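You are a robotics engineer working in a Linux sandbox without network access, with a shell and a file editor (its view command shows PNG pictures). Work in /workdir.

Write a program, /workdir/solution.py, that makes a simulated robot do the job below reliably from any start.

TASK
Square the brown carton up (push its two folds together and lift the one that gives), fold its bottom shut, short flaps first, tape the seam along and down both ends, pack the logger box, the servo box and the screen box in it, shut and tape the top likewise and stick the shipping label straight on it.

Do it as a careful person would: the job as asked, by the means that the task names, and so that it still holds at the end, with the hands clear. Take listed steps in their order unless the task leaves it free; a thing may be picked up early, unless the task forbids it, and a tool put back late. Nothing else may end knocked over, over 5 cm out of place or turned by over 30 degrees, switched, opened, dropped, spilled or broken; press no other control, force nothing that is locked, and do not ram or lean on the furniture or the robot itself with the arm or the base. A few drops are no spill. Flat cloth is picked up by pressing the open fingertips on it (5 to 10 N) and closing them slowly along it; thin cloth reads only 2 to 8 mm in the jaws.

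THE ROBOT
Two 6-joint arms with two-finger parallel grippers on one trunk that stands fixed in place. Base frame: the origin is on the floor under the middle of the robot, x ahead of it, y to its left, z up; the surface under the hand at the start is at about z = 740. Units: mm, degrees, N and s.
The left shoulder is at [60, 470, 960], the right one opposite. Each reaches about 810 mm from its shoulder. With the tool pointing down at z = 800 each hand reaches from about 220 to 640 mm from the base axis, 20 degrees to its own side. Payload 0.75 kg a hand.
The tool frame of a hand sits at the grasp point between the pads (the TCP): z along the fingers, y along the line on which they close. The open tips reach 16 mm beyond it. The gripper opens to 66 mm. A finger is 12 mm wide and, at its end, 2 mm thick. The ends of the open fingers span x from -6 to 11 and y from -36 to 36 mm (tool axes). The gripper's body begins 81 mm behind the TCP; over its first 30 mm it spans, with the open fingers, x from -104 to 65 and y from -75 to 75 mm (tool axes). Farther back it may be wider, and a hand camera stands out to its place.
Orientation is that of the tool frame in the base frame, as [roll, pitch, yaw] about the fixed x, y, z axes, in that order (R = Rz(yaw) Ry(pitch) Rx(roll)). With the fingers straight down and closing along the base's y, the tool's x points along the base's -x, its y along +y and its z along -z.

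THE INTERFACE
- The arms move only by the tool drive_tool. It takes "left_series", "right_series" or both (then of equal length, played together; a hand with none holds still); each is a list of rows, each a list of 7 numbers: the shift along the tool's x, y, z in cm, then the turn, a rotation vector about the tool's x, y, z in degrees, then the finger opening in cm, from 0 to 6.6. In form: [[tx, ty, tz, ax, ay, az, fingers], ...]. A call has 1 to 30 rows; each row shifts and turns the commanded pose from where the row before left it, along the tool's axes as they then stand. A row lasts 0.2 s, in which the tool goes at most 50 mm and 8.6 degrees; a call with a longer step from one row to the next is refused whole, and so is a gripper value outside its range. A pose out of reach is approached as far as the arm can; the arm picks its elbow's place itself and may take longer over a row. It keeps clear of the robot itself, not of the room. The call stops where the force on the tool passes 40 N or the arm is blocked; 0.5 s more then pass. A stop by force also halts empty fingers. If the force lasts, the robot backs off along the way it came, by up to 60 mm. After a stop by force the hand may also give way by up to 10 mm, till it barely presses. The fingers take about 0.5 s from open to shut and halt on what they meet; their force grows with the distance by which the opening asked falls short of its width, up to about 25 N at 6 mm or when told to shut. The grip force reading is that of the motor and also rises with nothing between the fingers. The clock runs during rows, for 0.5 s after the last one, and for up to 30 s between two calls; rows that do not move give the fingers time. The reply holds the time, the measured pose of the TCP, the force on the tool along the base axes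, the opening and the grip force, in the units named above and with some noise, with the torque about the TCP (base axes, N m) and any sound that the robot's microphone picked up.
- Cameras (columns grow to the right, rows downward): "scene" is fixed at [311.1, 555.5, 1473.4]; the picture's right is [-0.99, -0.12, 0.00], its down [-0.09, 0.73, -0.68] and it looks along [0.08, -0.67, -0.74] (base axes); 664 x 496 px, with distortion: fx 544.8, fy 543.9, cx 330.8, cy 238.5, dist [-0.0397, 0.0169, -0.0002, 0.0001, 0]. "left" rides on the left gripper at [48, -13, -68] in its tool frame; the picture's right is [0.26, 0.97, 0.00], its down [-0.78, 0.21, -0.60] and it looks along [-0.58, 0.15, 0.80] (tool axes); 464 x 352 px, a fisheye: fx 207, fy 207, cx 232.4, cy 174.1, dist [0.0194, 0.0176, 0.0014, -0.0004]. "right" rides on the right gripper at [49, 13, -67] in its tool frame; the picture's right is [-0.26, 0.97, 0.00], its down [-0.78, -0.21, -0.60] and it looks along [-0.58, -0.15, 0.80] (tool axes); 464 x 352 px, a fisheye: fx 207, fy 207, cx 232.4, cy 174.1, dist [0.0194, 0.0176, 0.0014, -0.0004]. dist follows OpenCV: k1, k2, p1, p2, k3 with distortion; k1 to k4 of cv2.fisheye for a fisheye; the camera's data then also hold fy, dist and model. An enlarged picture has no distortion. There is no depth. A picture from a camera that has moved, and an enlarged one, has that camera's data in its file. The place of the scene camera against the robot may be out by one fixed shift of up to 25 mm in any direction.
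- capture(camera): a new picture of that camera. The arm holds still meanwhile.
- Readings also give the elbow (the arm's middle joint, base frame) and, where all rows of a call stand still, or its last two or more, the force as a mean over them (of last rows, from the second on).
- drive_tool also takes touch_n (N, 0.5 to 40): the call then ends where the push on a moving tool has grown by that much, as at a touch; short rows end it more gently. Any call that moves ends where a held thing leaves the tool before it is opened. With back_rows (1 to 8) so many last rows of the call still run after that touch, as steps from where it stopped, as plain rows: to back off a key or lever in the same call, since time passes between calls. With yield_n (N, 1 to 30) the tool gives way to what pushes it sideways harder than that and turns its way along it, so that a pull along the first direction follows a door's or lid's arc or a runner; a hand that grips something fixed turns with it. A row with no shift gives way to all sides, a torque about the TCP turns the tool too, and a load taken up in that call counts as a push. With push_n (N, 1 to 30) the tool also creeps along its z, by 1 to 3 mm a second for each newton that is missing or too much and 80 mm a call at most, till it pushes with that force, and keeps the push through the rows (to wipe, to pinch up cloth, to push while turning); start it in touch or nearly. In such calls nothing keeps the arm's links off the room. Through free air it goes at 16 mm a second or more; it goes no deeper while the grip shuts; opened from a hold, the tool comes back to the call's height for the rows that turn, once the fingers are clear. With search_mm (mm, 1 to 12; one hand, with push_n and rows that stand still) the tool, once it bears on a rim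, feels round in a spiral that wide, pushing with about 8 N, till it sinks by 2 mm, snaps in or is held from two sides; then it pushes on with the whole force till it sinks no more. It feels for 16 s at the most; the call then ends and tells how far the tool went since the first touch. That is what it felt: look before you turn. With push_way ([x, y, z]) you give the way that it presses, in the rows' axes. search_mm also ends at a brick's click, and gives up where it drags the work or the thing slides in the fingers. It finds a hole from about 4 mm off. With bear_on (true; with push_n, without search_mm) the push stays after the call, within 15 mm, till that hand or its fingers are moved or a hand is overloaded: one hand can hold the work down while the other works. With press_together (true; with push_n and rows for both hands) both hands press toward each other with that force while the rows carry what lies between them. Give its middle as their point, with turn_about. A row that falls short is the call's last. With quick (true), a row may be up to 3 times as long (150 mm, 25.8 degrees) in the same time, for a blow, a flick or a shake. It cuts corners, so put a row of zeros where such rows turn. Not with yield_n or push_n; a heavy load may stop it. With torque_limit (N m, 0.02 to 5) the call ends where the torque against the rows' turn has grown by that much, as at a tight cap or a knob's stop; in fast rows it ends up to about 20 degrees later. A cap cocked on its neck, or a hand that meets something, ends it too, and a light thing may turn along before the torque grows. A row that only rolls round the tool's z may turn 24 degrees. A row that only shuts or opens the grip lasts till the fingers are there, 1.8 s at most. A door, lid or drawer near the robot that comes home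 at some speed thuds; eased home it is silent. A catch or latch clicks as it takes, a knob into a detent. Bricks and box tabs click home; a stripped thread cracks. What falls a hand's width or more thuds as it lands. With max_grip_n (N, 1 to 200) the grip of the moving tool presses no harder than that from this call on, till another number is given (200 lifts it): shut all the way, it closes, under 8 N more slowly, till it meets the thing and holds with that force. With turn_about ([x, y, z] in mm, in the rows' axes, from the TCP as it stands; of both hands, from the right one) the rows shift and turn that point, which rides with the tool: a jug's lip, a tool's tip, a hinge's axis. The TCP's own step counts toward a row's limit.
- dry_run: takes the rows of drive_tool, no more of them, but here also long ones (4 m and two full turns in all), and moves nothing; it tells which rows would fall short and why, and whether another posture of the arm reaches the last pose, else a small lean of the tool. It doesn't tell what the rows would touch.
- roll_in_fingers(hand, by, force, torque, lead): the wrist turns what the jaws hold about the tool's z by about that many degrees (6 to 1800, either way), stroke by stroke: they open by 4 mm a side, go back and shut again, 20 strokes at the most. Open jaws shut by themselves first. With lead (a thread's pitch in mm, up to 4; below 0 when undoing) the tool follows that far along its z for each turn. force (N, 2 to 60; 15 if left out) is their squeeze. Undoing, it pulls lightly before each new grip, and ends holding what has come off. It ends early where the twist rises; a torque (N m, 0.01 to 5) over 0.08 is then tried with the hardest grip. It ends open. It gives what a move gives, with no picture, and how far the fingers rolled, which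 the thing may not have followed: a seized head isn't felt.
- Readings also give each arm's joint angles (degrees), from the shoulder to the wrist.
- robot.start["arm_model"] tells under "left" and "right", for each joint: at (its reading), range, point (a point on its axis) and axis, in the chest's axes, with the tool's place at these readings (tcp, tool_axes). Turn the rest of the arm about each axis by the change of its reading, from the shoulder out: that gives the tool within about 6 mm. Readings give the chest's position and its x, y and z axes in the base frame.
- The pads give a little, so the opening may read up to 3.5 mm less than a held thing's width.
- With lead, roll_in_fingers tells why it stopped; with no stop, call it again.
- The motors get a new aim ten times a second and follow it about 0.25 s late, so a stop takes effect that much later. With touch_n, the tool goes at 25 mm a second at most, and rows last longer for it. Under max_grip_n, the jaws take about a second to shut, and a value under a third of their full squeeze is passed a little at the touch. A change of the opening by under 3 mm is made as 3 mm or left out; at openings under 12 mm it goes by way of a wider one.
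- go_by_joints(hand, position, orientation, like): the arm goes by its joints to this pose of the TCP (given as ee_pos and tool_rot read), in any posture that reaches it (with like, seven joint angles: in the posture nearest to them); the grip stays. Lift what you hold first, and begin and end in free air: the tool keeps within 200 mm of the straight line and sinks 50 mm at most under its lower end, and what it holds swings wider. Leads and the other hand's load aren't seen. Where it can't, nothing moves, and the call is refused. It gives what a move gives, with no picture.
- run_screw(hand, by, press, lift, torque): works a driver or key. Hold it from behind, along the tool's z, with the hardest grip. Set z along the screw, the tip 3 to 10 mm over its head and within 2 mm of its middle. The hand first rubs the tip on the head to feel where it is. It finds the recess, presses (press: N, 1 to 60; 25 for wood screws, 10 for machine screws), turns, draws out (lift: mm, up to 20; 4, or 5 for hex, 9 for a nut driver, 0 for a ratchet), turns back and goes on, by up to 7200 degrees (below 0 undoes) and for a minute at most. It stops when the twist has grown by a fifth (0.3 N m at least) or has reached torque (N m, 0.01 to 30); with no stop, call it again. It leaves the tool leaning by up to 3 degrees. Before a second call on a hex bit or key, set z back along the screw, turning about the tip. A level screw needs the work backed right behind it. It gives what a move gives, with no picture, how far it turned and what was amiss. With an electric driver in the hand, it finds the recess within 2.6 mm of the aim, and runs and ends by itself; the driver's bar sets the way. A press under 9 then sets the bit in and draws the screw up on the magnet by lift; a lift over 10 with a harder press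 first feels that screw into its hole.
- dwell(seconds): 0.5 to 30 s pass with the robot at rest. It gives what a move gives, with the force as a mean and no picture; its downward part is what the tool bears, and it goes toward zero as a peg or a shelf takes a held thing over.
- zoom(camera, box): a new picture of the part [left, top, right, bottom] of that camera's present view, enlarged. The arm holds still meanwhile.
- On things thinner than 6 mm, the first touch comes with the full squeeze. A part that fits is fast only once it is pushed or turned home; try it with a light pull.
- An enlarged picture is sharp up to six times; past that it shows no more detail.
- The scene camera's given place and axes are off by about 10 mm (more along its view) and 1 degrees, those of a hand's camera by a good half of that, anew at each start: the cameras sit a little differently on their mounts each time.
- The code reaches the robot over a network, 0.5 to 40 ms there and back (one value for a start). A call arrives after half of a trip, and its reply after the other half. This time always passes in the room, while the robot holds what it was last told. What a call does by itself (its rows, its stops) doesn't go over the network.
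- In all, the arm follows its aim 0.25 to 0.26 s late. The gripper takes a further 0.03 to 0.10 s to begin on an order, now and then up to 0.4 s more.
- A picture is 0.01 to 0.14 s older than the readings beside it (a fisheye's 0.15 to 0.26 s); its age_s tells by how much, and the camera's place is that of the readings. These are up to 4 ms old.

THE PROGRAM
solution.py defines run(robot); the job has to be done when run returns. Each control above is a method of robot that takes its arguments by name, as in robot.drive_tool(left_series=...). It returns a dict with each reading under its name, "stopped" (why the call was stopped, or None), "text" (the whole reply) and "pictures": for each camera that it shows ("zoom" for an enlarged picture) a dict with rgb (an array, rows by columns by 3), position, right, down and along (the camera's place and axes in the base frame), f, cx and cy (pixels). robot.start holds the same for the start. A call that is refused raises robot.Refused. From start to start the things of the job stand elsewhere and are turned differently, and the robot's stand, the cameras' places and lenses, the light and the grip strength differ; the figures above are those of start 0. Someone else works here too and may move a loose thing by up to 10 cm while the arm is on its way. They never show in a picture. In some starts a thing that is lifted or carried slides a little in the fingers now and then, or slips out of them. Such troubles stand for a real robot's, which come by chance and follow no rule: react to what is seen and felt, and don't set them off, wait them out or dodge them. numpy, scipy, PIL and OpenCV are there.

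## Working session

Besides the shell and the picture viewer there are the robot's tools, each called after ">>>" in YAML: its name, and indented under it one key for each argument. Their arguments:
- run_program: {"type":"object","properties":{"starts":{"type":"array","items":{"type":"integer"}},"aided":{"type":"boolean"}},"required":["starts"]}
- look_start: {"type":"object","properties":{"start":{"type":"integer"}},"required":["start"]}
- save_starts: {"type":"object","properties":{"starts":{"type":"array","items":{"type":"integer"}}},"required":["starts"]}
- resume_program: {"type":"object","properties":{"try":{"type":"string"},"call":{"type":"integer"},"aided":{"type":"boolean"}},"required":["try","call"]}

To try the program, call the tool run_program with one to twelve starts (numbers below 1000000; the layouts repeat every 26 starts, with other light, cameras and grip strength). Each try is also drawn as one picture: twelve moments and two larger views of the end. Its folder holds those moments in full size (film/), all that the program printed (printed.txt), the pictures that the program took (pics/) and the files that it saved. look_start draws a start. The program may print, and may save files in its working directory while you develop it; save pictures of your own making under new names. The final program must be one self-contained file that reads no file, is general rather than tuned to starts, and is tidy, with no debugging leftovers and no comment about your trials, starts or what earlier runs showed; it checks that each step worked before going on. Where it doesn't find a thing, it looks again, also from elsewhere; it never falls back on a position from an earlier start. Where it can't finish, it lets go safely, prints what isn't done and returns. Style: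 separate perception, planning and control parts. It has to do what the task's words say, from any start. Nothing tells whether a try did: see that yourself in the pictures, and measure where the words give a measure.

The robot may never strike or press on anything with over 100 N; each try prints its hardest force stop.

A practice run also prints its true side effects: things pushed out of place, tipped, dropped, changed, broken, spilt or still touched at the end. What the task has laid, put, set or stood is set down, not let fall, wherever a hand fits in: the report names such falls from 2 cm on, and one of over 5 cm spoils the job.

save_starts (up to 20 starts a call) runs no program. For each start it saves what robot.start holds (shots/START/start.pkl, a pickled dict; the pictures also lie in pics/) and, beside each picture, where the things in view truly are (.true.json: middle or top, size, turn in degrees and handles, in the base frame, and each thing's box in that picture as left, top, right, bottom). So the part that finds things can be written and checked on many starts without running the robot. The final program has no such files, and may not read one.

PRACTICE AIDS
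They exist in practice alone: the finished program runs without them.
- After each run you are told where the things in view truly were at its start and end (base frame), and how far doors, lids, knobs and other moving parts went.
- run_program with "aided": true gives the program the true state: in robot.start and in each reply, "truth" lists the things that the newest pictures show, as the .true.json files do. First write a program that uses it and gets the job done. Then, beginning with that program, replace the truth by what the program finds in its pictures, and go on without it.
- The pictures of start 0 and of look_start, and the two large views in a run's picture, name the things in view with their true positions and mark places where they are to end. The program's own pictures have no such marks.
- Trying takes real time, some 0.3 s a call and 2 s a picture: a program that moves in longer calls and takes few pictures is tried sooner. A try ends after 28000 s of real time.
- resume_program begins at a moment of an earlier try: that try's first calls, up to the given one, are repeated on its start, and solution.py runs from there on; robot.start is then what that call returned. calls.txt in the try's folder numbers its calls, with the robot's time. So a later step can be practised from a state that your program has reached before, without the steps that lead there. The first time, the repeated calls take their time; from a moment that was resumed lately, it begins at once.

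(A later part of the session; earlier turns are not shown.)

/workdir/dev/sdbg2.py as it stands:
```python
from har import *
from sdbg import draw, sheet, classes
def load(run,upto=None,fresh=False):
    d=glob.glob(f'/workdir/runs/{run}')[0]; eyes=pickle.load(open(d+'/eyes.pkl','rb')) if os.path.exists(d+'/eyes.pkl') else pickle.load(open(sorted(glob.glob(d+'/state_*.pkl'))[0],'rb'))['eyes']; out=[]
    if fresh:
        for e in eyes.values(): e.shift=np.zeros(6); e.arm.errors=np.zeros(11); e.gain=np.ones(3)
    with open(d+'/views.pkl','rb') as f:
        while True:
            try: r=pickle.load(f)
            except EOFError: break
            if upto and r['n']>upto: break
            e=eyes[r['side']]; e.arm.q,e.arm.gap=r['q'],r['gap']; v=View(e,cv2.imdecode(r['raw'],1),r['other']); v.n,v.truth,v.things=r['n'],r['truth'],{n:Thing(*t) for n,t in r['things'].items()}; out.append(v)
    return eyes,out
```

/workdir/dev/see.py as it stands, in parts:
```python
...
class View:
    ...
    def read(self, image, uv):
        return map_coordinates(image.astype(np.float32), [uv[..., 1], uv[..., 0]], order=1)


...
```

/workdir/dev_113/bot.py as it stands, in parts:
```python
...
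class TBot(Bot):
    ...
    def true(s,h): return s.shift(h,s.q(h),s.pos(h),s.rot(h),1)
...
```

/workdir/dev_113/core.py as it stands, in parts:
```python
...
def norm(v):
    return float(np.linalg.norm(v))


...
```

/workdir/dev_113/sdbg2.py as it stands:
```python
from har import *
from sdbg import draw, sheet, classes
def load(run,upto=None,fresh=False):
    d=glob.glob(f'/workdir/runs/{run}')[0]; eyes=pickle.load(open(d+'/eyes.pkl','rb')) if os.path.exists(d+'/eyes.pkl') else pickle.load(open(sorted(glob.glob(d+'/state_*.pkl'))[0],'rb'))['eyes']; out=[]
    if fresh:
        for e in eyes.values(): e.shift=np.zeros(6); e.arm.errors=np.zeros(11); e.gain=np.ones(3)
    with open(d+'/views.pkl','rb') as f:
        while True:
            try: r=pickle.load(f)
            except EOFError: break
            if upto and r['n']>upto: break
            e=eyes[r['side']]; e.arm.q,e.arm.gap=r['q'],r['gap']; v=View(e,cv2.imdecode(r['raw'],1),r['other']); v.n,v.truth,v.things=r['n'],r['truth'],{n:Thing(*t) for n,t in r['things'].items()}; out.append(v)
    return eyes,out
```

```bash
cd /workdir && ls runs/114_start87 runs/114_start87/film | head -50; sed -n 100,114p runs/114_start87/calls.txt | cut -c1-250; cat tmp/raw.py tmp/v.py
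```

```text
runs/114_start87:
calls.txt
eyes.pkl
film
film.png
key_1.pkl
key_2.pkl
key_3.pkl
key_4.pkl
key_5.pkl
key_6.pkl
key_7.pkl
key_8.pkl
key_9.pkl
key_gun322.pkl
log.txt
pics
printed.txt
solution.py
state_1.pkl
state_2.pkl
state_3.pkl
state_4.pkl
state_5.pkl
state_6.pkl
state_7.pkl
state_8.pkl
state_9.pkl
state_gun322.pkl
views.pkl

runs/114_start87/film:
00_0s.png
01_35s.png
02_71s.png
03_114s.png
04_190s.png
05_282s.png
06_395s.png
07_504s.png
08_554s.png
09_596s.png
10_703s.png
11_814s.png
100 126.3 s drive_tool
101 127.5 s drive_tool
102 129.0 s drive_tool
103 132.2 s drive_tool
104 133.7 s drive_tool
105 134.5 s go_by_joints
106 138.6 s drive_tool
107 141.7 s drive_tool
108 143.4 s drive_tool
109 144.8 s drive_tool
110 146.8 s go_by_joints
111 147.9 s dwell
112 147.9 s capture
113 179.6 s go_by_joints
114 181.1 s drive_tool
import sys; sys.path.insert(0,'/workdir/dev')
from sdbg2 import *
ims=[]
for spec in sys.argv[1:]:
    run,ns=spec.split(':'); eyes,V=load(run)
    for n in ns.split(','):
        v=min(V,key=lambda v:abs(v.n-int(n))); im=np.uint8(np.clip(v.rgb*1.2,0,1)**.8*255); im=cv2.resize(im,None,fx=1.4,fy=1.4,interpolation=cv2.INTER_CUBIC); cv2.putText(im,f'{run} {v.n} {v.eye.arm.side}',(2,14),0,.5,(255,255,255)); ims.append(im)
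sheet(ims,min(3,len(ims)),w=620)
import sys; sys.path.insert(0,'/workdir/dev')
from sdbg2 import *
eyes,V=load(sys.argv[1]); ns=[int(a) for a in sys.argv[2:]]
sel=[min(V,key=lambda v:abs(v.n-n)) for n in ns]; print([v.n for v in sel])
sheet([draw(v,list(v.things.values())) for v in sel],min(3,len(sel)),w=600)
```

```bash
cd /workdir && python tmp/raw.py 114_start87:99,112 && cp tmp/m.png tmp/m1.png; ls runs/114_start87/pics | sed -n 25,45p; cat runs/114_start87/printed.txt
```

```text
047_right.json
047_right.png
050_right.json
050_right.png
055_right.json
055_right.png
060_right.json
060_right.png
063_right.json
063_right.png
067_right.json
067_right.png
070_right.json
070_right.png
074_right.json
074_right.png
077_right.json
077_right.png
086_left.json
086_left.png
088_right.json
FAILED packing the logger box: the logger box does not go into the carton retries 4 | 556 calls 814s sim 849s real
```

View /workdir/tmp/m1.png

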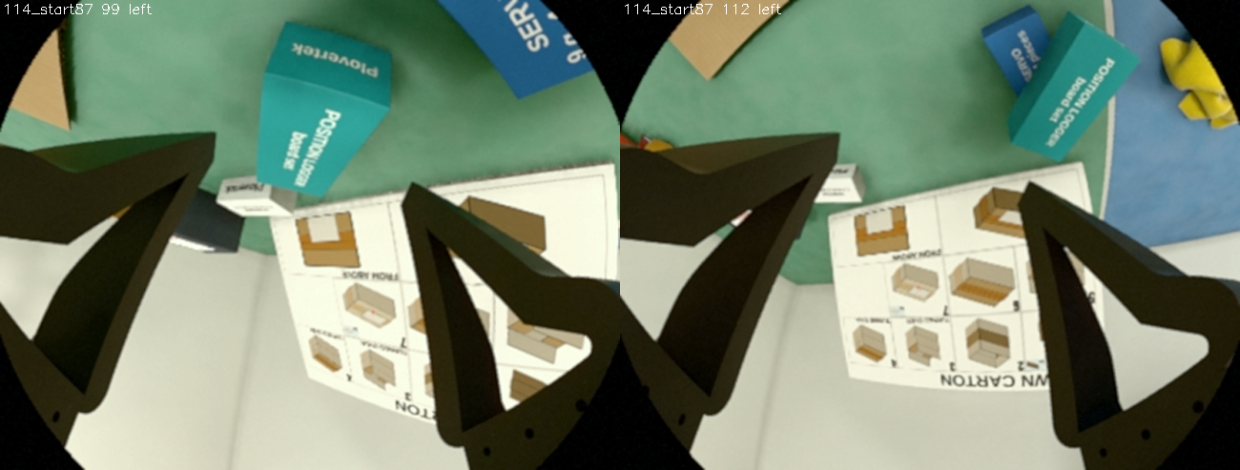

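```bash
cd /workdir && grep -n 'left the tool' runs/09[5-9]*/log.txt runs/1*/log.txt | awk -F: '{print $1, $2}' | while read f n; do step=$(head -$n $f | grep '=====' | tail -1 | cut -d= -f6-); prev=$(sed -n "$((n-1))p" $f | cut -c1-60); echo "$(echo $f | cut -d/ -f2) |$step | $prev"; done | cut -c1-150 | tail -70; ls -d runs/1* | wc -l
```

```text
106_start26 | folding the short bottom flaps | [237 322s]    true c[322.7 1.3 861.2] fw[248 1 861] u-89.6/0
106_start27 | folding the short bottom flaps | [235 325s]    true c[315.0 -1.0 861.0] fw[240 1 861] u-90.5/
106_start27 | folding the short bottom flaps | [239 330s]    true c[321.4 -0.5 860.0] fw[246 2 859] u-90.7/
114_start60 | folding the short bottom flaps | [282 401s] enter left 52 [76.3 -3.9 113.8 -72.1 69.4 13.6]
114_start60 | shutting and taping the top | [874 1206s] enter right 27 [41.9 36.8 45.0 0.0 98.2 55.0]
114_start68 | folding the short top flaps | [697 925s]    true c[321.5 -0.7 787.3] fw[247 -3 787] u89.3/
114_start77 | folding the short top flaps | [655 897s]    true c[315.0 -0.4 787.2] fw[240 -4 787] u90.5/
114_start87 | making room | [105 134s] REFUSED go_by_joints : it found no way there; not
36
```

```bash
cd /workdir && grep -h 'in hand' runs/1*/log.txt | sed 's/^\[[0-9 s]*\]//' | awk '{print}' | sort | cut -c1-90 | awk 'NR%3==0' | head -70
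```

```text
   in hand logger box [-1.8 -4.0 20.6] tilt 0 gap 51.60 
   in hand logger box [-34.1 -0.0 28.0] tilt 0 gap 53.90 
   in hand logger box [0.1 -3.3 22.7] tilt 0 gap 54.10 
   in hand logger box [0.8 -2.8 20.8] tilt 0 gap 53.60 
   in hand logger box [1.4 0.3 23.0] tilt 8 gap 55.80 
   in hand logger box [19.8 0.3 17.3] tilt 1 gap 54.00 
   in hand logger box [20.3 0.7 18.8] tilt 1 gap 54.00 
   in hand logger box [21.8 1.9 18.4] tilt 0 gap 54.10 
   in hand logger box [27.8 -2.0 16.4] tilt 0 gap 54.00 
   in hand screen box [-10.0 -0.3 21.1] tilt 0 gap 49.00 
   in hand screen box [-2.7 -1.8 15.6] tilt 0 gap 48.80 
   in hand screen box [-4.3 3.3 18.9] tilt 7 gap 50.80 
   in hand screen box [-7.5 -1.1 24.1] tilt 3 gap 49.00 
   in hand screen box [1.2 0.8 16.0] tilt 0 gap 48.80 
   in hand screen box [15.0 1.1 13.6] tilt 0 gap 48.80 
   in hand screen box [17.8 -0.4 14.4] tilt 0 gap 48.80 
   in hand screen box [18.8 -0.4 15.0] tilt 0 gap 49.00 
   in hand screen box [3.9 0.5 18.0] tilt 0 gap 48.80 
   in hand servo box [-0.0 -2.0 17.1] tilt 14 gap 52.40 
   in hand servo box [-3.0 2.4 18.8] tilt 0 gap 48.00 
   in hand servo box [0.8 -1.2 19.8] tilt 0 gap 48.80 
   in hand servo box [1.9 1.0 19.8] tilt 1 gap 48.80 
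   in hand servo box [2.0 3.6 20.5] tilt 0 gap 48.80 
   in hand servo box [3.6 0.8 18.3] tilt 0 gap 48.80 
   in hand servo box [6.8 0.3 19.2] tilt 1 gap 48.80 
   in hand servo box [8.5 -1.2 19.0] tilt 1 gap 49.00 
```

```bash
cd /workdir && cat > tmp/moved.py <<'E'
import pickle,glob,sys,numpy as np
for d in sorted(glob.glob('/workdir/runs/09[5-9]*')+glob.glob('/workdir/runs/1*')):
    try: f=open(d+'/views.pkl','rb')
    except: continue
    sys.path.insert(0,'/workdir/dev')
    last={}; out=[]
    log=open(d+'/log.txt').read().split('\n')
    steps=[(int(l[1:].split()[0]),l.split('===== ')[1]) for l in log if '=====' in l]
    while True:
        try: v=pickle.load(f)
        except EOFError: break
        except Exception as e: out.append(str(e)[:30]); break
        for n,t in v['truth'].items():
            if 'brown carton ' in n: continue
            c=np.array(t['centre'])
            if n in last and np.linalg.norm(c-last[n][0])>12:
                st=[s for k,s in steps if k<=v['n']][-1] if steps else ''
                if n!='brown carton' and not (n=='red tape gun' and 'taping' in st) and not(n in st) and 'label' not in st or (n=='brown carton' and 'find' in st):
                    out.append(f"{n[:6]}@{last[n][1]}-{v['n']} {np.linalg.norm(c-last[n][0]):.0f} {st[:8]}")
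            last[n]=(c,v['n'])
    if out: print(d[-12:],'; '.join(out)[:260])
E
python tmp/moved.py 2>&1 | tail -40
```

```text
s/095_start0 screen@99-116 355 squaring
/095_start25 logger@69-80 264 making r; servo @140-151 103 making r; screen@156-169 159 squaring
s/095_start8 logger@69-81 252 making r; servo @85-97 222 making r
s/096_start0 screen@97-113 357 squaring; red ta@308-311 117 taking t
/096_start13 logger@70-82 332 making r; servo @115-131 471 making r
s/096_start8 logger@69-81 251 making r; servo @85-97 222 making r; screen@221-228 60 making r; red ta@463-466 117 taking t; red ta@505-516 494 putting ; red ta@516-523 110 turning ; logger@599-618 487 packing ; servo @622-639 393 packing ; screen@658-671 247 folding ; serv
s/097_start8 red ta@547-558 486 putting ; red ta@558-565 107 putting 
s/098_start8 red ta@506-516 480 putting ; red ta@516-523 107 putting 
s/100_start8 red ta@513-522 477 putting ; red ta@522-529 107 putting 
s/101_start8 red ta@530-541 368 ; red ta@541-546 93 ; red ta@546-558 93 ; red ta@558-563 95 ; red ta@563-575 91 ; red ta@575-580 90 ; red ta@580-592 92 ; red ta@592-597 98 ; red ta@597-609 93 ; red ta@609-614 98 
s/102_start8 red ta@504-513 485 putting ; red ta@513-520 107 putting 
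s/103_start8 red ta@506-515 480 putting ; red ta@515-522 108 putting 
s/104_start8 red ta@506-517 466 putting ; red ta@517-524 116 putting 
s/105_start8 red ta@508-519 485 putting ; red ta@519-526 107 putting 
/106_start26 yellow@99-117 30 making r; logger@99-117 345 making r; screen@122-141 81 squaring
/106_start27 logger@69-83 245 making r; screen@117-138 287 making r
/106_start30 logger@69-82 228 making r; servo @116-133 136 making r; screen@139-159 287 squaring
/106_start33 logger@69-82 200 making r; screen@116-137 334 making r; servo @143-156 36 making r
/106_start39 logger@69-86 333 making r; servo @120-140 471 making r; screen@145-156 26 making r; screen@172-193 293 squaring
/106_start47 logger@69-85 434 making r; yellow@65-85 12 making r; servo @89-106 90 making r; screen@111-127 97 making r
/107_start39 red ta@347-356 196 
/108_start39 red ta@347-355 196 ; red ta@355-365 124 ; red ta@365-377 116 ; red ta@377-381 84 
/109_start39 red ta@346-355 191 ; red ta@355-360 133 ; red ta@360-372 83 ; red ta@372-376 80 
/112_start39 red ta@408-420 60 ; red ta@420-424 25 ; red ta@426-433 81 ; red ta@433-444 151 ; red ta@444-448 154 ; red ta@450-461 69 ; red ta@461-479 649 
/113_start52 yellow@95-112 48 making r; logger@95-112 335 making r; screen@117-134 79 squaring
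/113_start55 logger@65-69 51 making r; logger@104-122 440 making r; servo @127-143 345 squaring; logger@823-841 529 packing ; servo @846-867 398 packing ; screen@872-887 379 folding ; logger@948-962 12 bringing; servo @948-962 105 bringing; screen@948-962 32 bringing
/113_start56 logger@69-85 227 making r; servo @119-138 412 making r; yellow@119-138 43 making r; screen@143-163 288 squaring
/113_start60 logger@69-83 223 making r; servo @88-103 340 making r; screen@136-143 45 making r; screen@146-158 26 making r; screen@161-178 185 squaring
/113_start63 logger@69-87 353 making r; servo @92-111 389 making r
/113_start65 logger@69-87 331 making r; servo @179-198 471 making r; screen@203-215 26 making r; screen@230-248 292 squaring; logger@932-950 470 packing ; servo @955-971 515 packing ; logger@955-971 12 packing ; screen@976-996 370 folding ; servo @1059-1076 110 bringing; l
/113_start73 logger@69-87 433 making r; yellow@65-87 17 making r; servo @91-107 94 making r; screen@112-131 97 making r
/114_start52 logger@99-116 337 making r; yellow@99-116 49 making r; screen@121-137 81 squaring; logger@509-528 494 packing ; servo @533-552 343 packing ; screen@557-576 236 folding ; logger@633-649 24 shutting; servo @633-649 117 shutting; screen@633-649 35 shutting
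/114_start56 logger@69-85 227 making r; yellow@118-131 42 making r; servo @118-131 412 making r; screen@137-155 290 squaring; logger@529-549 461 packing ; servo @554-574 511 packing ; screen@579-596 364 folding ; screen@656-670 32 shutting; logger@656-670 16 shutting; serv
/114_start60 logger@69-83 223 making r; servo @88-107 341 making r; screen@139-146 41 making r; screen@149-159 20 making r; screen@162-182 183 making r; logger@573-595 456 packing ; servo @600-620 505 packing ; screen@625-640 355 folding ; logger@700-717 13 shutting; scree
/114_start63 logger@69-86 353 making r; servo @91-109 388 making r; screen@160-179 256 squaring; logger@556-575 473 packing ; servo @580-602 486 packing ; screen@607-622 385 folding ; logger@682-700 13 shutting; servo @682-700 105 shutting; screen@682-700 29 shutting
/114_start68 logger@69-88 293 making r; servo @93-111 340 making r; screen@116-134 194 making r; logger@606-627 460 packing ; servo @632-652 509 packing ; screen@657-674 356 folding ; screen@737-752 14 shutting; servo @737-752 110 shutting
/114_start73 logger@69-85 436 making r; yellow@65-85 17 making r; servo @89-110 89 making r; screen@115-132 101 making r; logger@538-560 460 packing ; servo @565-583 263 packing ; screen@588-604 324 folding ; servo @664-682 107 shutting; screen@664-682 32 shutting; logger@
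/114_start77 logger@69-88 264 making r; servo @151-168 105 making r; screen@173-190 156 squaring; logger@568-584 477 packing ; servo @589-606 297 packing ; screen@611-629 345 folding ; logger@691-707 24 shutting; screen@691-707 36 shutting; servo @691-707 110 shutting
/114_start87 logger@99-112 160 squaring
```

```bash
cd /workdir && cat > tmp/yel.py <<'E'
import pickle,glob,sys,numpy as np
sys.path.insert(0,'/workdir/dev')
for d in sys.argv[1:]:
    f=open(f'/workdir/runs/{d}/views.pkl','rb'); last=None
    while True:
        try: v=pickle.load(f)
        except EOFError: break
        for n,t in v['truth'].items():
            if 'yellow' in n:
                c=np.array(t['centre'])
                if last is None or np.linalg.norm(c-last)>5: print(d,v['n'],n,t['centre'],t['size'],t.get('yaw'),t.get('foot_top_z'))
                last=c
E
python tmp/yel.py 114_start52 114_start56 114_start73; grep -h 'stage \|push ' runs/114_start{52,56,73}/log.txt; python - <<'E'
import json,glob
for s in range(26):
    T={}
    for f in glob.glob(f'/workdir/shots/{s}/**/*.true.json',recursive=True):
        j=json.load(open(f))
        for t in (j if isinstance(j,list) else j.get('things',j.get('truth',[]))): T[t['name']]=t
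    print(s,[(n[:14],[round(x) for x in t['centre']],[round(x) for x in t['size']]) for n,t in T.items() if not any(k in n for k in('carton','box','label','gun'))])
E
```

```text
[94 117s] stage logger box left [430.0 460.0 760.0] room 48.48 tilt 8.00 2
[116 149s] stage screen box right [550.0 -110.0 755.0] room 32.48 tilt 30.00 2
[66 74s] stage logger box left [370.0 430.0 760.0] room 44.53 tilt 0.00 2
[113 143s] stage servo box left [490.0 520.0 757.0] room 23.26 tilt 21.48 2
[131 170s] stage screen box right [490.0 -350.0 755.0] room 16.81 tilt 40.66 4
[66 74s] stage logger box left [370.0 430.0 760.0] room 22.97 tilt 10.00 2
[85 107s] stage servo box right [550.0 -140.0 757.0] room 15.61 tilt 0.00 2
[110 140s] stage screen box left [550.0 220.0 755.0] room 50.35 tilt 0.00 2
0 []
1 []
2 []
3 []
4 []
5 []
6 []
7 []
8 []
9 []
10 []
11 []
12 []
13 []Traceback (most recent call last):
  File "/workdir/tmp/yel.py", line 11, in <module>
    if last is None or np.linalg.norm(c-last)>5: print(d,v['n'],n,t['centre'],t['size'],t.get('yaw'),t.get('foot_top_z'))
                                                                              ~^^^^^^^^
KeyError: 'size'
Traceback (most recent call last):
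  File "<stdin>", line 7, in <module>
KeyError: 'size'
```

```bash
cd /workdir && sed -i "s/t\['centre'\],t\['size'\],t.get('yaw'),t.get('foot_top_z')/{k:v for k,v in t.items() if k not in('name','box')}/" tmp/yel.py && python tmp/yel.py 114_start52 114_start56 114_start73 | cut -c1-250; ls shots/3 shots/3/pics; python -c "
import json
j=json.load(open('/workdir/shots/3/pics/000_scene.true.json')); print(type(j), [t['name'] for t in (j if isinstance(j,list) else list(j.values())[0])])"
```

```text
114_start52 5 yellow cloth {'centre': [577.0, 342.0, 763.0], 'corners': [[519.0, 289.0, 767.0], [569.0, 254.0, 770.0], [667.0, 363.0, 749.0], [547.0, 438.0, 750.0]], 'top_z': 806.0, 'own_corners': [[670.0, 352.0, 741.0], [631.0, 289.0, 741.0], [522.0
114_start52 116 yellow cloth {'centre': [573.0, 391.0, 758.0], 'corners': [[478.0, 426.0, 741.0], [631.0, 289.0, 741.0], [670.0, 353.0, 742.0], [573.0, 467.0, 759.0]], 'top_z': 803.0, 'own_corners': [[670.0, 353.0, 742.0], [631.0, 289.0, 741.0], [490
114_start56 5 yellow cloth {'centre': [627.0, 392.0, 763.0], 'corners': [[569.0, 339.0, 767.0], [619.0, 304.0, 770.0], [717.0, 413.0, 749.0], [597.0, 488.0, 750.0]], 'top_z': 806.0, 'own_corners': [[720.0, 402.0, 741.0], [681.0, 339.0, 741.0], [572.0
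114_start56 131 yellow cloth {'centre': [623.0, 434.0, 760.0], 'corners': [[537.0, 462.0, 741.0], [687.0, 350.0, 741.0], [720.0, 407.0, 742.0], [581.0, 516.0, 744.0]], 'top_z': 808.0, 'own_corners': [[720.0, 407.0, 742.0], [687.0, 350.0, 741.0], [537
114_start73 5 yellow cloth {'centre': [527.0, 392.0, 763.0], 'corners': [[469.0, 339.0, 767.0], [519.0, 304.0, 770.0], [617.0, 413.0, 749.0], [497.0, 488.0, 750.0]], 'top_z': 806.0, 'own_corners': [[620.0, 402.0, 741.0], [581.0, 339.0, 741.0], [472.0
114_start73 85 yellow cloth {'centre': [517.0, 405.0, 760.0], 'corners': [[435.0, 354.0, 742.0], [581.0, 339.0, 741.0], [617.0, 414.0, 749.0], [464.0, 472.0, 741.0]], 'top_z': 799.0, 'own_corners': [[620.0, 402.0, 741.0], [581.0, 339.0, 741.0], [456.
shots/3:
pics
start.pkl

shots/3/pics:
000_left.json
000_left.png
000_left.true.json
000_right.json
000_right.png
000_right.true.json
000_scene.json
000_scene.png
000_scene.true.jsonTraceback (most recent call last):
  File "<string>", line 3, in <module>
    j=json.load(open('/workdir/shots/3/pics/000_scene.true.json')); print(type(j), [t['name'] for t in (j if isinstance(j,list) else list(j.values())[0])])
                                                                                                        ^^^^^^^^^^^^^^^^^^^^^^^^^^^^^^^^^^^^^^^^^^^^^^^^
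TypeError: 'float' object is not iterable
```

```bash
cd /workdir && python - <<'E'
import json,glob
j=json.load(open('/workdir/shots/3/pics/000_scene.true.json')); print(j.keys())
for s in range(26):
    T={}
    for f in glob.glob(f'/workdir/shots/{s}/pics/*.true.json'):
        j=json.load(open(f))
        L=[v for v in j.values() if isinstance(v,list) and v and isinstance(v[0],dict)][0]
        for t in L: T[t['name']]=t
    print(s,'; '.join(f"{n[:16]} {[round(x) for x in t['centre']]} {[round(x) for x in t['size']] if 'size' in t else t.get('top_z')}" for n,t in T.items() if not any(k in n for k in('carton','er box','o box','n box','label','gun'))))
E
```

```text
dict_keys(['time_s', 'things'])
0 
1 
2 
3 
4 
5 
6 
7 
8 
9 
10 
11 
12 
13 
14 yellow cloth [577, 343, 763] 806.0
15 
16 yellow cloth [627, 393, 763] 806.0
17 
18 
19 
20 
21 
22 yellow cloth [627, 393, 763] 806.0
23 
24 
25 
```

View /workdir/runs/114_start52/film.png

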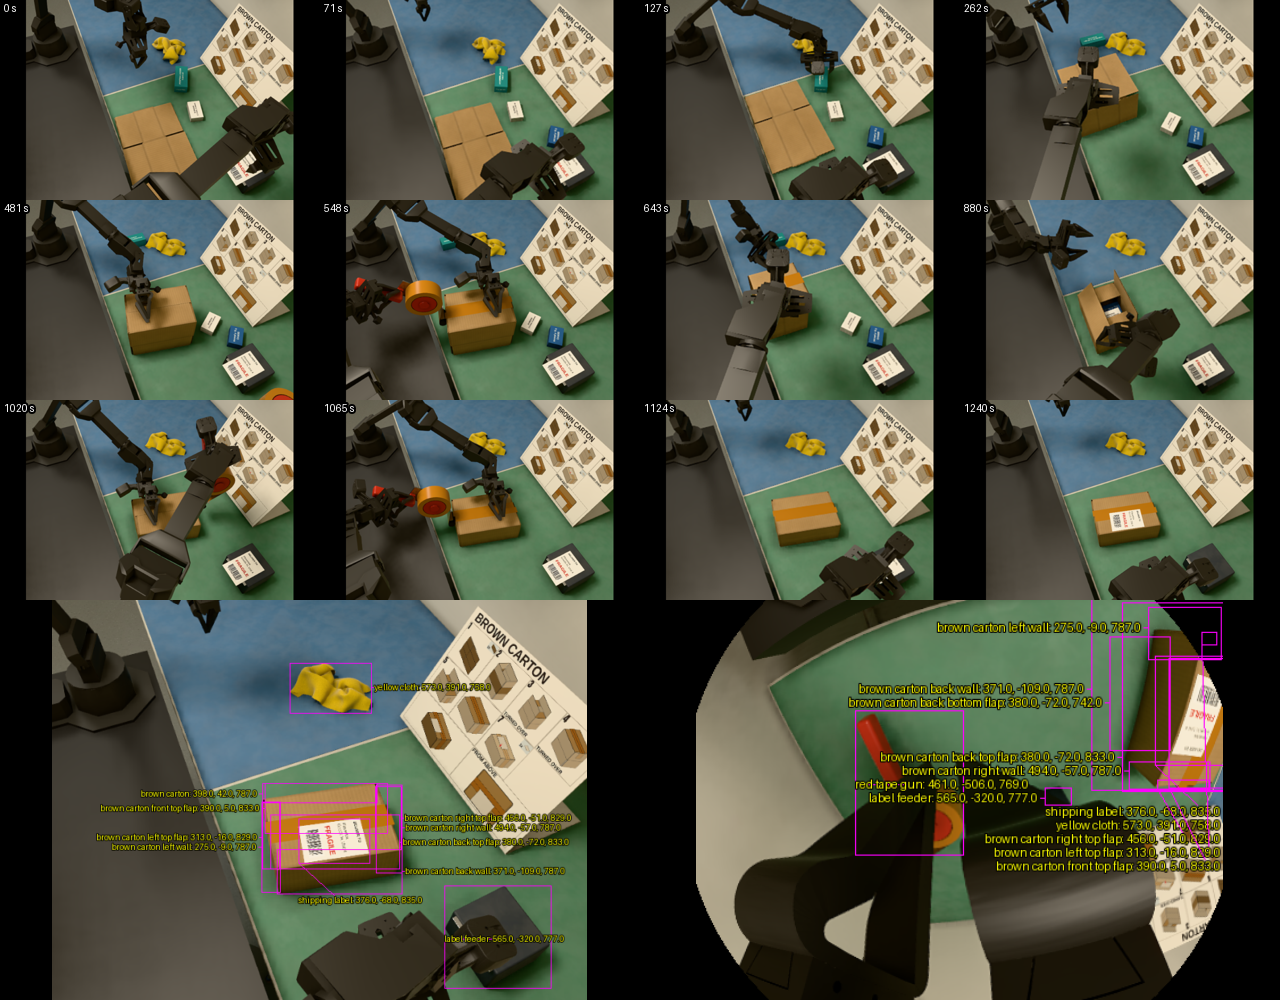

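```bash
cd /workdir && python - <<'E'
import pickle,glob,sys
sys.path.insert(0,'dev')
seen={}
for d in sorted(glob.glob('runs/09[5-9]*')+glob.glob('runs/1*')):
    try: f=open(d+'/views.pkl','rb')
    except: continue
    st=int(d.split('start')[1].split('_')[0])
    for k in range(25):
        try: v=pickle.load(f)
        except Exception: break
        for n,t in v['truth'].items():
            if not any(k in n for k in('carton','er box','o box','n box','label','gun')): seen.setdefault((st%26,n),(t['centre'],t.get('size',t.get('top_z'))))
for k in sorted(seen): print(k,seen[k])
E
cat tmp/q8.py; cat tmp/plan1.py; sed -n 1,80p tmp/fake2.py
```

```text
(0, 'yellow cloth') ([577.0, 343.0, 763.0], 806.0)
(1, 'yellow cloth') ([627.0, 393.0, 763.0], 806.0)
(3, 'yellow cloth') ([627.0, 292.0, 763.0], 806.0)
(4, 'yellow cloth') ([627.0, 392.0, 763.0], 806.0)
(7, 'yellow cloth') ([627.0, 392.0, 763.0], 806.0)
(8, 'yellow cloth') ([627.0, 392.0, 763.0], 806.0)
(9, 'yellow cloth') ([627.0, 392.0, 763.0], 806.0)
(11, 'yellow cloth') ([627.0, 292.0, 763.0], 806.0)
(13, 'yellow cloth') ([627.0, 292.0, 763.0], 806.0)
(16, 'yellow cloth') ([627.0, 392.0, 763.0], 806.0)
(21, 'yellow cloth') ([527.0, 393.0, 763.0], 806.0)
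(25, 'yellow cloth') ([627.0, 393.0, 763.0], 806.0)
"""all stored surveys again"""
import sys; sys.path.insert(0,'/workdir/dev')
from sdbg2 import *
seen=set()
for f in sorted(glob.glob('/workdir/runs/*/eyes.pkl'),reverse=True):
    run=f.split('/')[-2]; st=run.split('start')[1]
    if st in seen or 'finding the' not in open(f[:-8]+'log.txt').read(200): continue
    seen.add(st); n=int([l for l in open(f[:-8]+'log.txt') if '] left [' in l][0][1:].split()[0])
    try: eyes,V=load(run,n,True)
    except Exception as e: print(run,'x',e); continue
    T={}
    for v in V: T.update(v.truth)
    S=Scene(); t0=time.time(); miss=S.survey(V); out=[]
    for n in ('label','tape gun',*BOXES):
        k=T.get(TN.get(n,n)); t=S[n]; out.append(f"{n[:3]} {t.share:.2f}"+(f" {norm(t.state[:2]-k['centre'][:2]):.0f}" if k else ''))
    print(run[4:],miss,f"car {S['carton'].share:.2f}",*out,f'{time.time()-t0:.0f}s',flush=True)
"""offline check of staging/slide plans on all layouts from truth"""
import sys,json,glob,time; sys.path.insert(0,'/workdir/dev')
from har import *
def scene(i):
    t={}
    for f in glob.glob(f'/workdir/shots/{i}/pics/*.true.json'):
        for k in json.load(open(f))['things']: t[k['name']]=k
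    S=Scene(); g=lambda n:vec(*t['brown carton '+n]['centre'][:2])
    u=unit(g('back wall')-g('left wall')); S['carton'].state=vec(*(g('back wall')-150*u),atand(u[1],u[0]),2.5); S.known.add('carton')
    for n in ('label','tape gun',*BOXES):
        k=t.get(TN.get(n,n))
        if k: S[n].state=vec(*k['centre'][:2],k['yaw']+(90 if n=='label' or (n in BOXES and k['size'][1]>k['size'][0]) else 0)); S.known.add(n)
    if 'tape gun' not in S.known: S['tape gun'].state=vec(*{8:(573,-479,0)}.get(i,(540,-480,0))); S.known.add('tape gun')
    return S
if __name__=='__main__':
  for i in map(int,sys.argv[1:]) if sys.argv[1:] else range(26):
    S=scene(i); t0=time.time(); out=[]
    box=lambda n:S[n].shape(S[n].state)[-1][0]
    foot=lambda n:np.c_[box(n).at(corners(BOXES[n][0]/2)),np.zeros(30)]
    bare=lambda p: not((p[:,0]>465)&(p[:,1]>255)&(p[:,1]<475)).any()
    def stage(names,res):
        while names:
            carton=S.blocks(*(n for n in S.things if n!='carton'))
            n,w=next(((n,w) for n,w in((n,plan_staging(n,box(n),S.blocks(n,'carton'),carton,res,bare)) for n in names) if w),(None,None))
            if not w:
                n,w=next(((n,w) for n,w in((n,plan_push(n,box(n),S.blocks(n),bare)) for n in names) if w),(None,None))
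                if not w or len(out)>8: out.append(f'STUCK{names}'); break
                e=w[2]; d=e.minus(box(n)); S[n].state=vec(*e.p[:2],atand(e.R[1,0],e.R[0,0])); out.append(f"PUSH {n[:3]}:{w[0][0]}t{np.degrees(np.arccos(-w[1][0].R[2,2])):.0f}{f0(d[[0,1,5]])}r{posture(w[0],w[1])[0]:.0f}")
                if plan_packing(n,box(n),desk(833),S.blocks(n,'carton')): names.remove(n)
                continue
            out.append(f"{n[:3]}:{w.side[0]}t{np.degrees(np.arccos(-w.rise[1].R[2,2])):.0f}l{np.degrees(np.arcsin(w.rise[1].R[2,1])):.0f}y{wrap(atand(w.rise[1].R[1,1],w.rise[1].R[0,1])-90-S[n].state[2],180):.0f}r{w.room:.0f}h{max(fk(w.side,q).p[2] for q in w.swing)-w.descent[1].p[2]:.0f}{f0(w.end.p[:2])}"); names.remove(n); S[n].state=vec(*w.end.p[:2],atand(w.end.R[1,0],w.end.R[0,0]))
    start=stand(S['carton'].state); end=FLAT; g=plan_slide(start,ROOM[1:]+S.blocks('carton',*BOXES))[1]; res=WORK+[(p@Pose((35,0,0)),vec(270,125,100)) for p in slide_way(start,end)]
    stage([n for n in BOXES if clearance(foot(n),res)<3],res)
    way=slide_way(start,end)
    out.append(f"| v{g['right'].at(0,0,16)[1]:.0f} "+' '.join(f"r{posture(s,[p@g[s] for p in way])[0]:.0f}c{path_room(s,[p@g[s] for p in way],S.blocks('carton'),0):.0f}" for s in SIDES)+' |')
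    S['carton'].state[:3]=(324,80,-90)
    stage([n for n in BOXES if clearance(foot(n),WORK)<0 or not plan_packing(n,box(n),desk(833),S.blocks(n,'carton'))],WORK)
    out.append('sq %.0f'%path_room('right',[FLAT@fold_tips('right',14,0)],S.blocks('carton'),0))
    out.append(''.join((w.side[0] if (w:=plan_packing(n,box(n),desk(833),S.blocks(n,'carton'))) else '-') for n in BOXES))
    print(i,*out,f'{time.time()-t0:.0f}s',flush=True)
"""ideal robot: geometry check of the whole job on the layouts"""
import sys,pickle; sys.path.insert(0,'/workdir/tmp')
from plan1 import *
class R:
    class Refused(Exception): pass
class Fake(Job):
    def __init__(s,i):
        r=R(); r.start=pickle.load(open(f'/workdir/shots/{i}/start.pkl','rb')); super().__init__(r); s.scene=scene(i); s.rec={}; s.skip=set()
        s.scene.bare=lambda p: not((p[:,0]>465)&(p[:,1]>255)&(p[:,1]<475)).any(); s.scene.track=lambda *a,**k:True
        s.reply={'text':'snap'}; s.tag=''; s.n=0
        for h in SIDES: s[h].q=ik(h,Pose((300, SIGN[h] * 400, 1000), DOWN), NATURAL); s[h].settle(); s[h].force=np.zeros(3)
    def log(s,*a): pass
    show=flaps=compare=in_hand=peek=zoom=label_truth=keep=save=log
    def see_gun(s): s.held['right']=[(*s.gun.at(point), radius) for point, radius in (((38, 9, 0), 60), (ROLLER, 28), ((-135, -17, 0), 25))]
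    def look(s,h): return None
    def see_label(s,f): s.note('labelview',len(s.look_from('left', f.at(40, 0, -10), -70, 260, 52)),1); return np.zeros(5)
    def call(s,*a,**k): pass
    def still_there(s,*a,**k): return True
    def in_carton(s,*a): return True
    def check_tape(s):
        top = s.opening(); way, far = atand(top.R[1, 1], top.R[0, 1]), top.at(0, 113, -20)
        views = s.look_from('right', far, way + 134, 250, 32, -25); s.note('farview',len(views),1); views=views or s.look_from('right', far, way + 120, 280, 50, -25)
        views += s.look_from('left', top.at(0, -60, -10), way - 15, 320, 45) + s.look_from('left', top.p, way - 60, 300, 55); s.note('tapeviews',len(views),3)
    def note(s,what,v,lim):
        k=(s.tag,what)
        if v<lim: s.rec[k]=min(v,s.rec.get(k,99))
        if v<lim and os.environ.get('V','?') in s.tag+'/'+what: print(s.tag,what,round(v),f0(s.g.p),f1(s.g.R[:,2]),f1(s.g.R[:,0]),f0(s.qq))
    def check(s,h,goal,q,by):
        s.g,s.qq=goal,q; a=s[h]; pts=np.vstack([hand_points(goal,a.grip),balls(h,q)[len(HAND_BALLS)-1:]])
        if a.load[0]>.3:
            G=goal@s.gun; pts=np.vstack([pts,np.c_[G.at(np.array([(38+30*cosd(t),7.5+30*sind(t),0) for t in range(0,360,45)]+[ROLLER-X*10])),np.full(9,27)]])
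        for n,t in s.scene.things.items():
            if n in s.scene.known and n!='carton' and n not in s.skip: s.note(h[0]+':'+n[:3],clearance(pts,[b[:2] for b in t.shape(t.state)]),12)
        s.note(h[0]+':base',clearance(pts,ROOM[1:]),10)
        s.note(h[0]+':wall',clearance(pts,[(Pose((0,s.scene['tape gun'].state[1]-190-300,1000)),vec(1500,300,1000))]),15)
        s.note(h[0]+':joint',min(*(q-LIMITS[0]),*((LIMITS[1]-q)*(1,3,1,1,1,1)),2*(q[2]-20)),12)
        if not by: s.note(h[0]+':sing',abs(q[4]),7)
        s.note(h[0]+':body',norm(goal.at(20,43,-127)-vec(58,488*SIGN[h],914))-194,10)
    def jump(s,h,goal,near=None):
        a=s[h]; a.q=ik(h,goal,near); a.settle(); s.check(h,goal,a.q,1); return True
    def play(s,plan,options):
        for h,rows in plan.items():
            a=s[h]
            for r in rows[1::2]: s.check(h,r[0],r[1],0)
            a.goal,a.aim,a.lead,a.sent=rows[-1]; a.q=ik(h,a.goal,a.aim,None); a.gap=(22 if 'gun' in s.tag or s.gun else 50) if a.grip==0 else a.grip
        return True
    def locate_carton(s,*a): s.note('views',len(s.carton_views(65)),2)
for n,skip in dict(carry_box=0,push_box=0,take_gun='tape gun',tape='tape gun',return_gun='tape gun',take_label='label',lay_label='label',press_label='label',slide='',drag='',push_folds='',clamp_carry='',fold_flaps='',carry='',shut_long_flaps='').items():
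    def mk(n,skip):
        def f(s,*a,**k):
            old=s.tag; s.skip={skip if skip!=0 else a[0]}; s.tag=f'{s.at}{n}'; r=getattr(Job,n)(s,*a,**k); s.tag=old; return r
        return f
    setattr(Fake,n,mk(n,skip))
for i in map(int,sys.argv[1:]) if sys.argv[1:] else range(26):
    d=Fake(i); msg=''
    for d.at,(n,f) in enumerate(d.steps()):
        if d.at==0: continue
        d.tag=str(d.at)
        try: f()
        except Failed as e: msg=f'FAILED {n}: {e}'; 'V' in os.environ and traceback.print_exc(); break
    print(i,*[f'{t}/{w}={v:.0f}' for (t,w),v in d.rec.items()],msg,flush=True)
```

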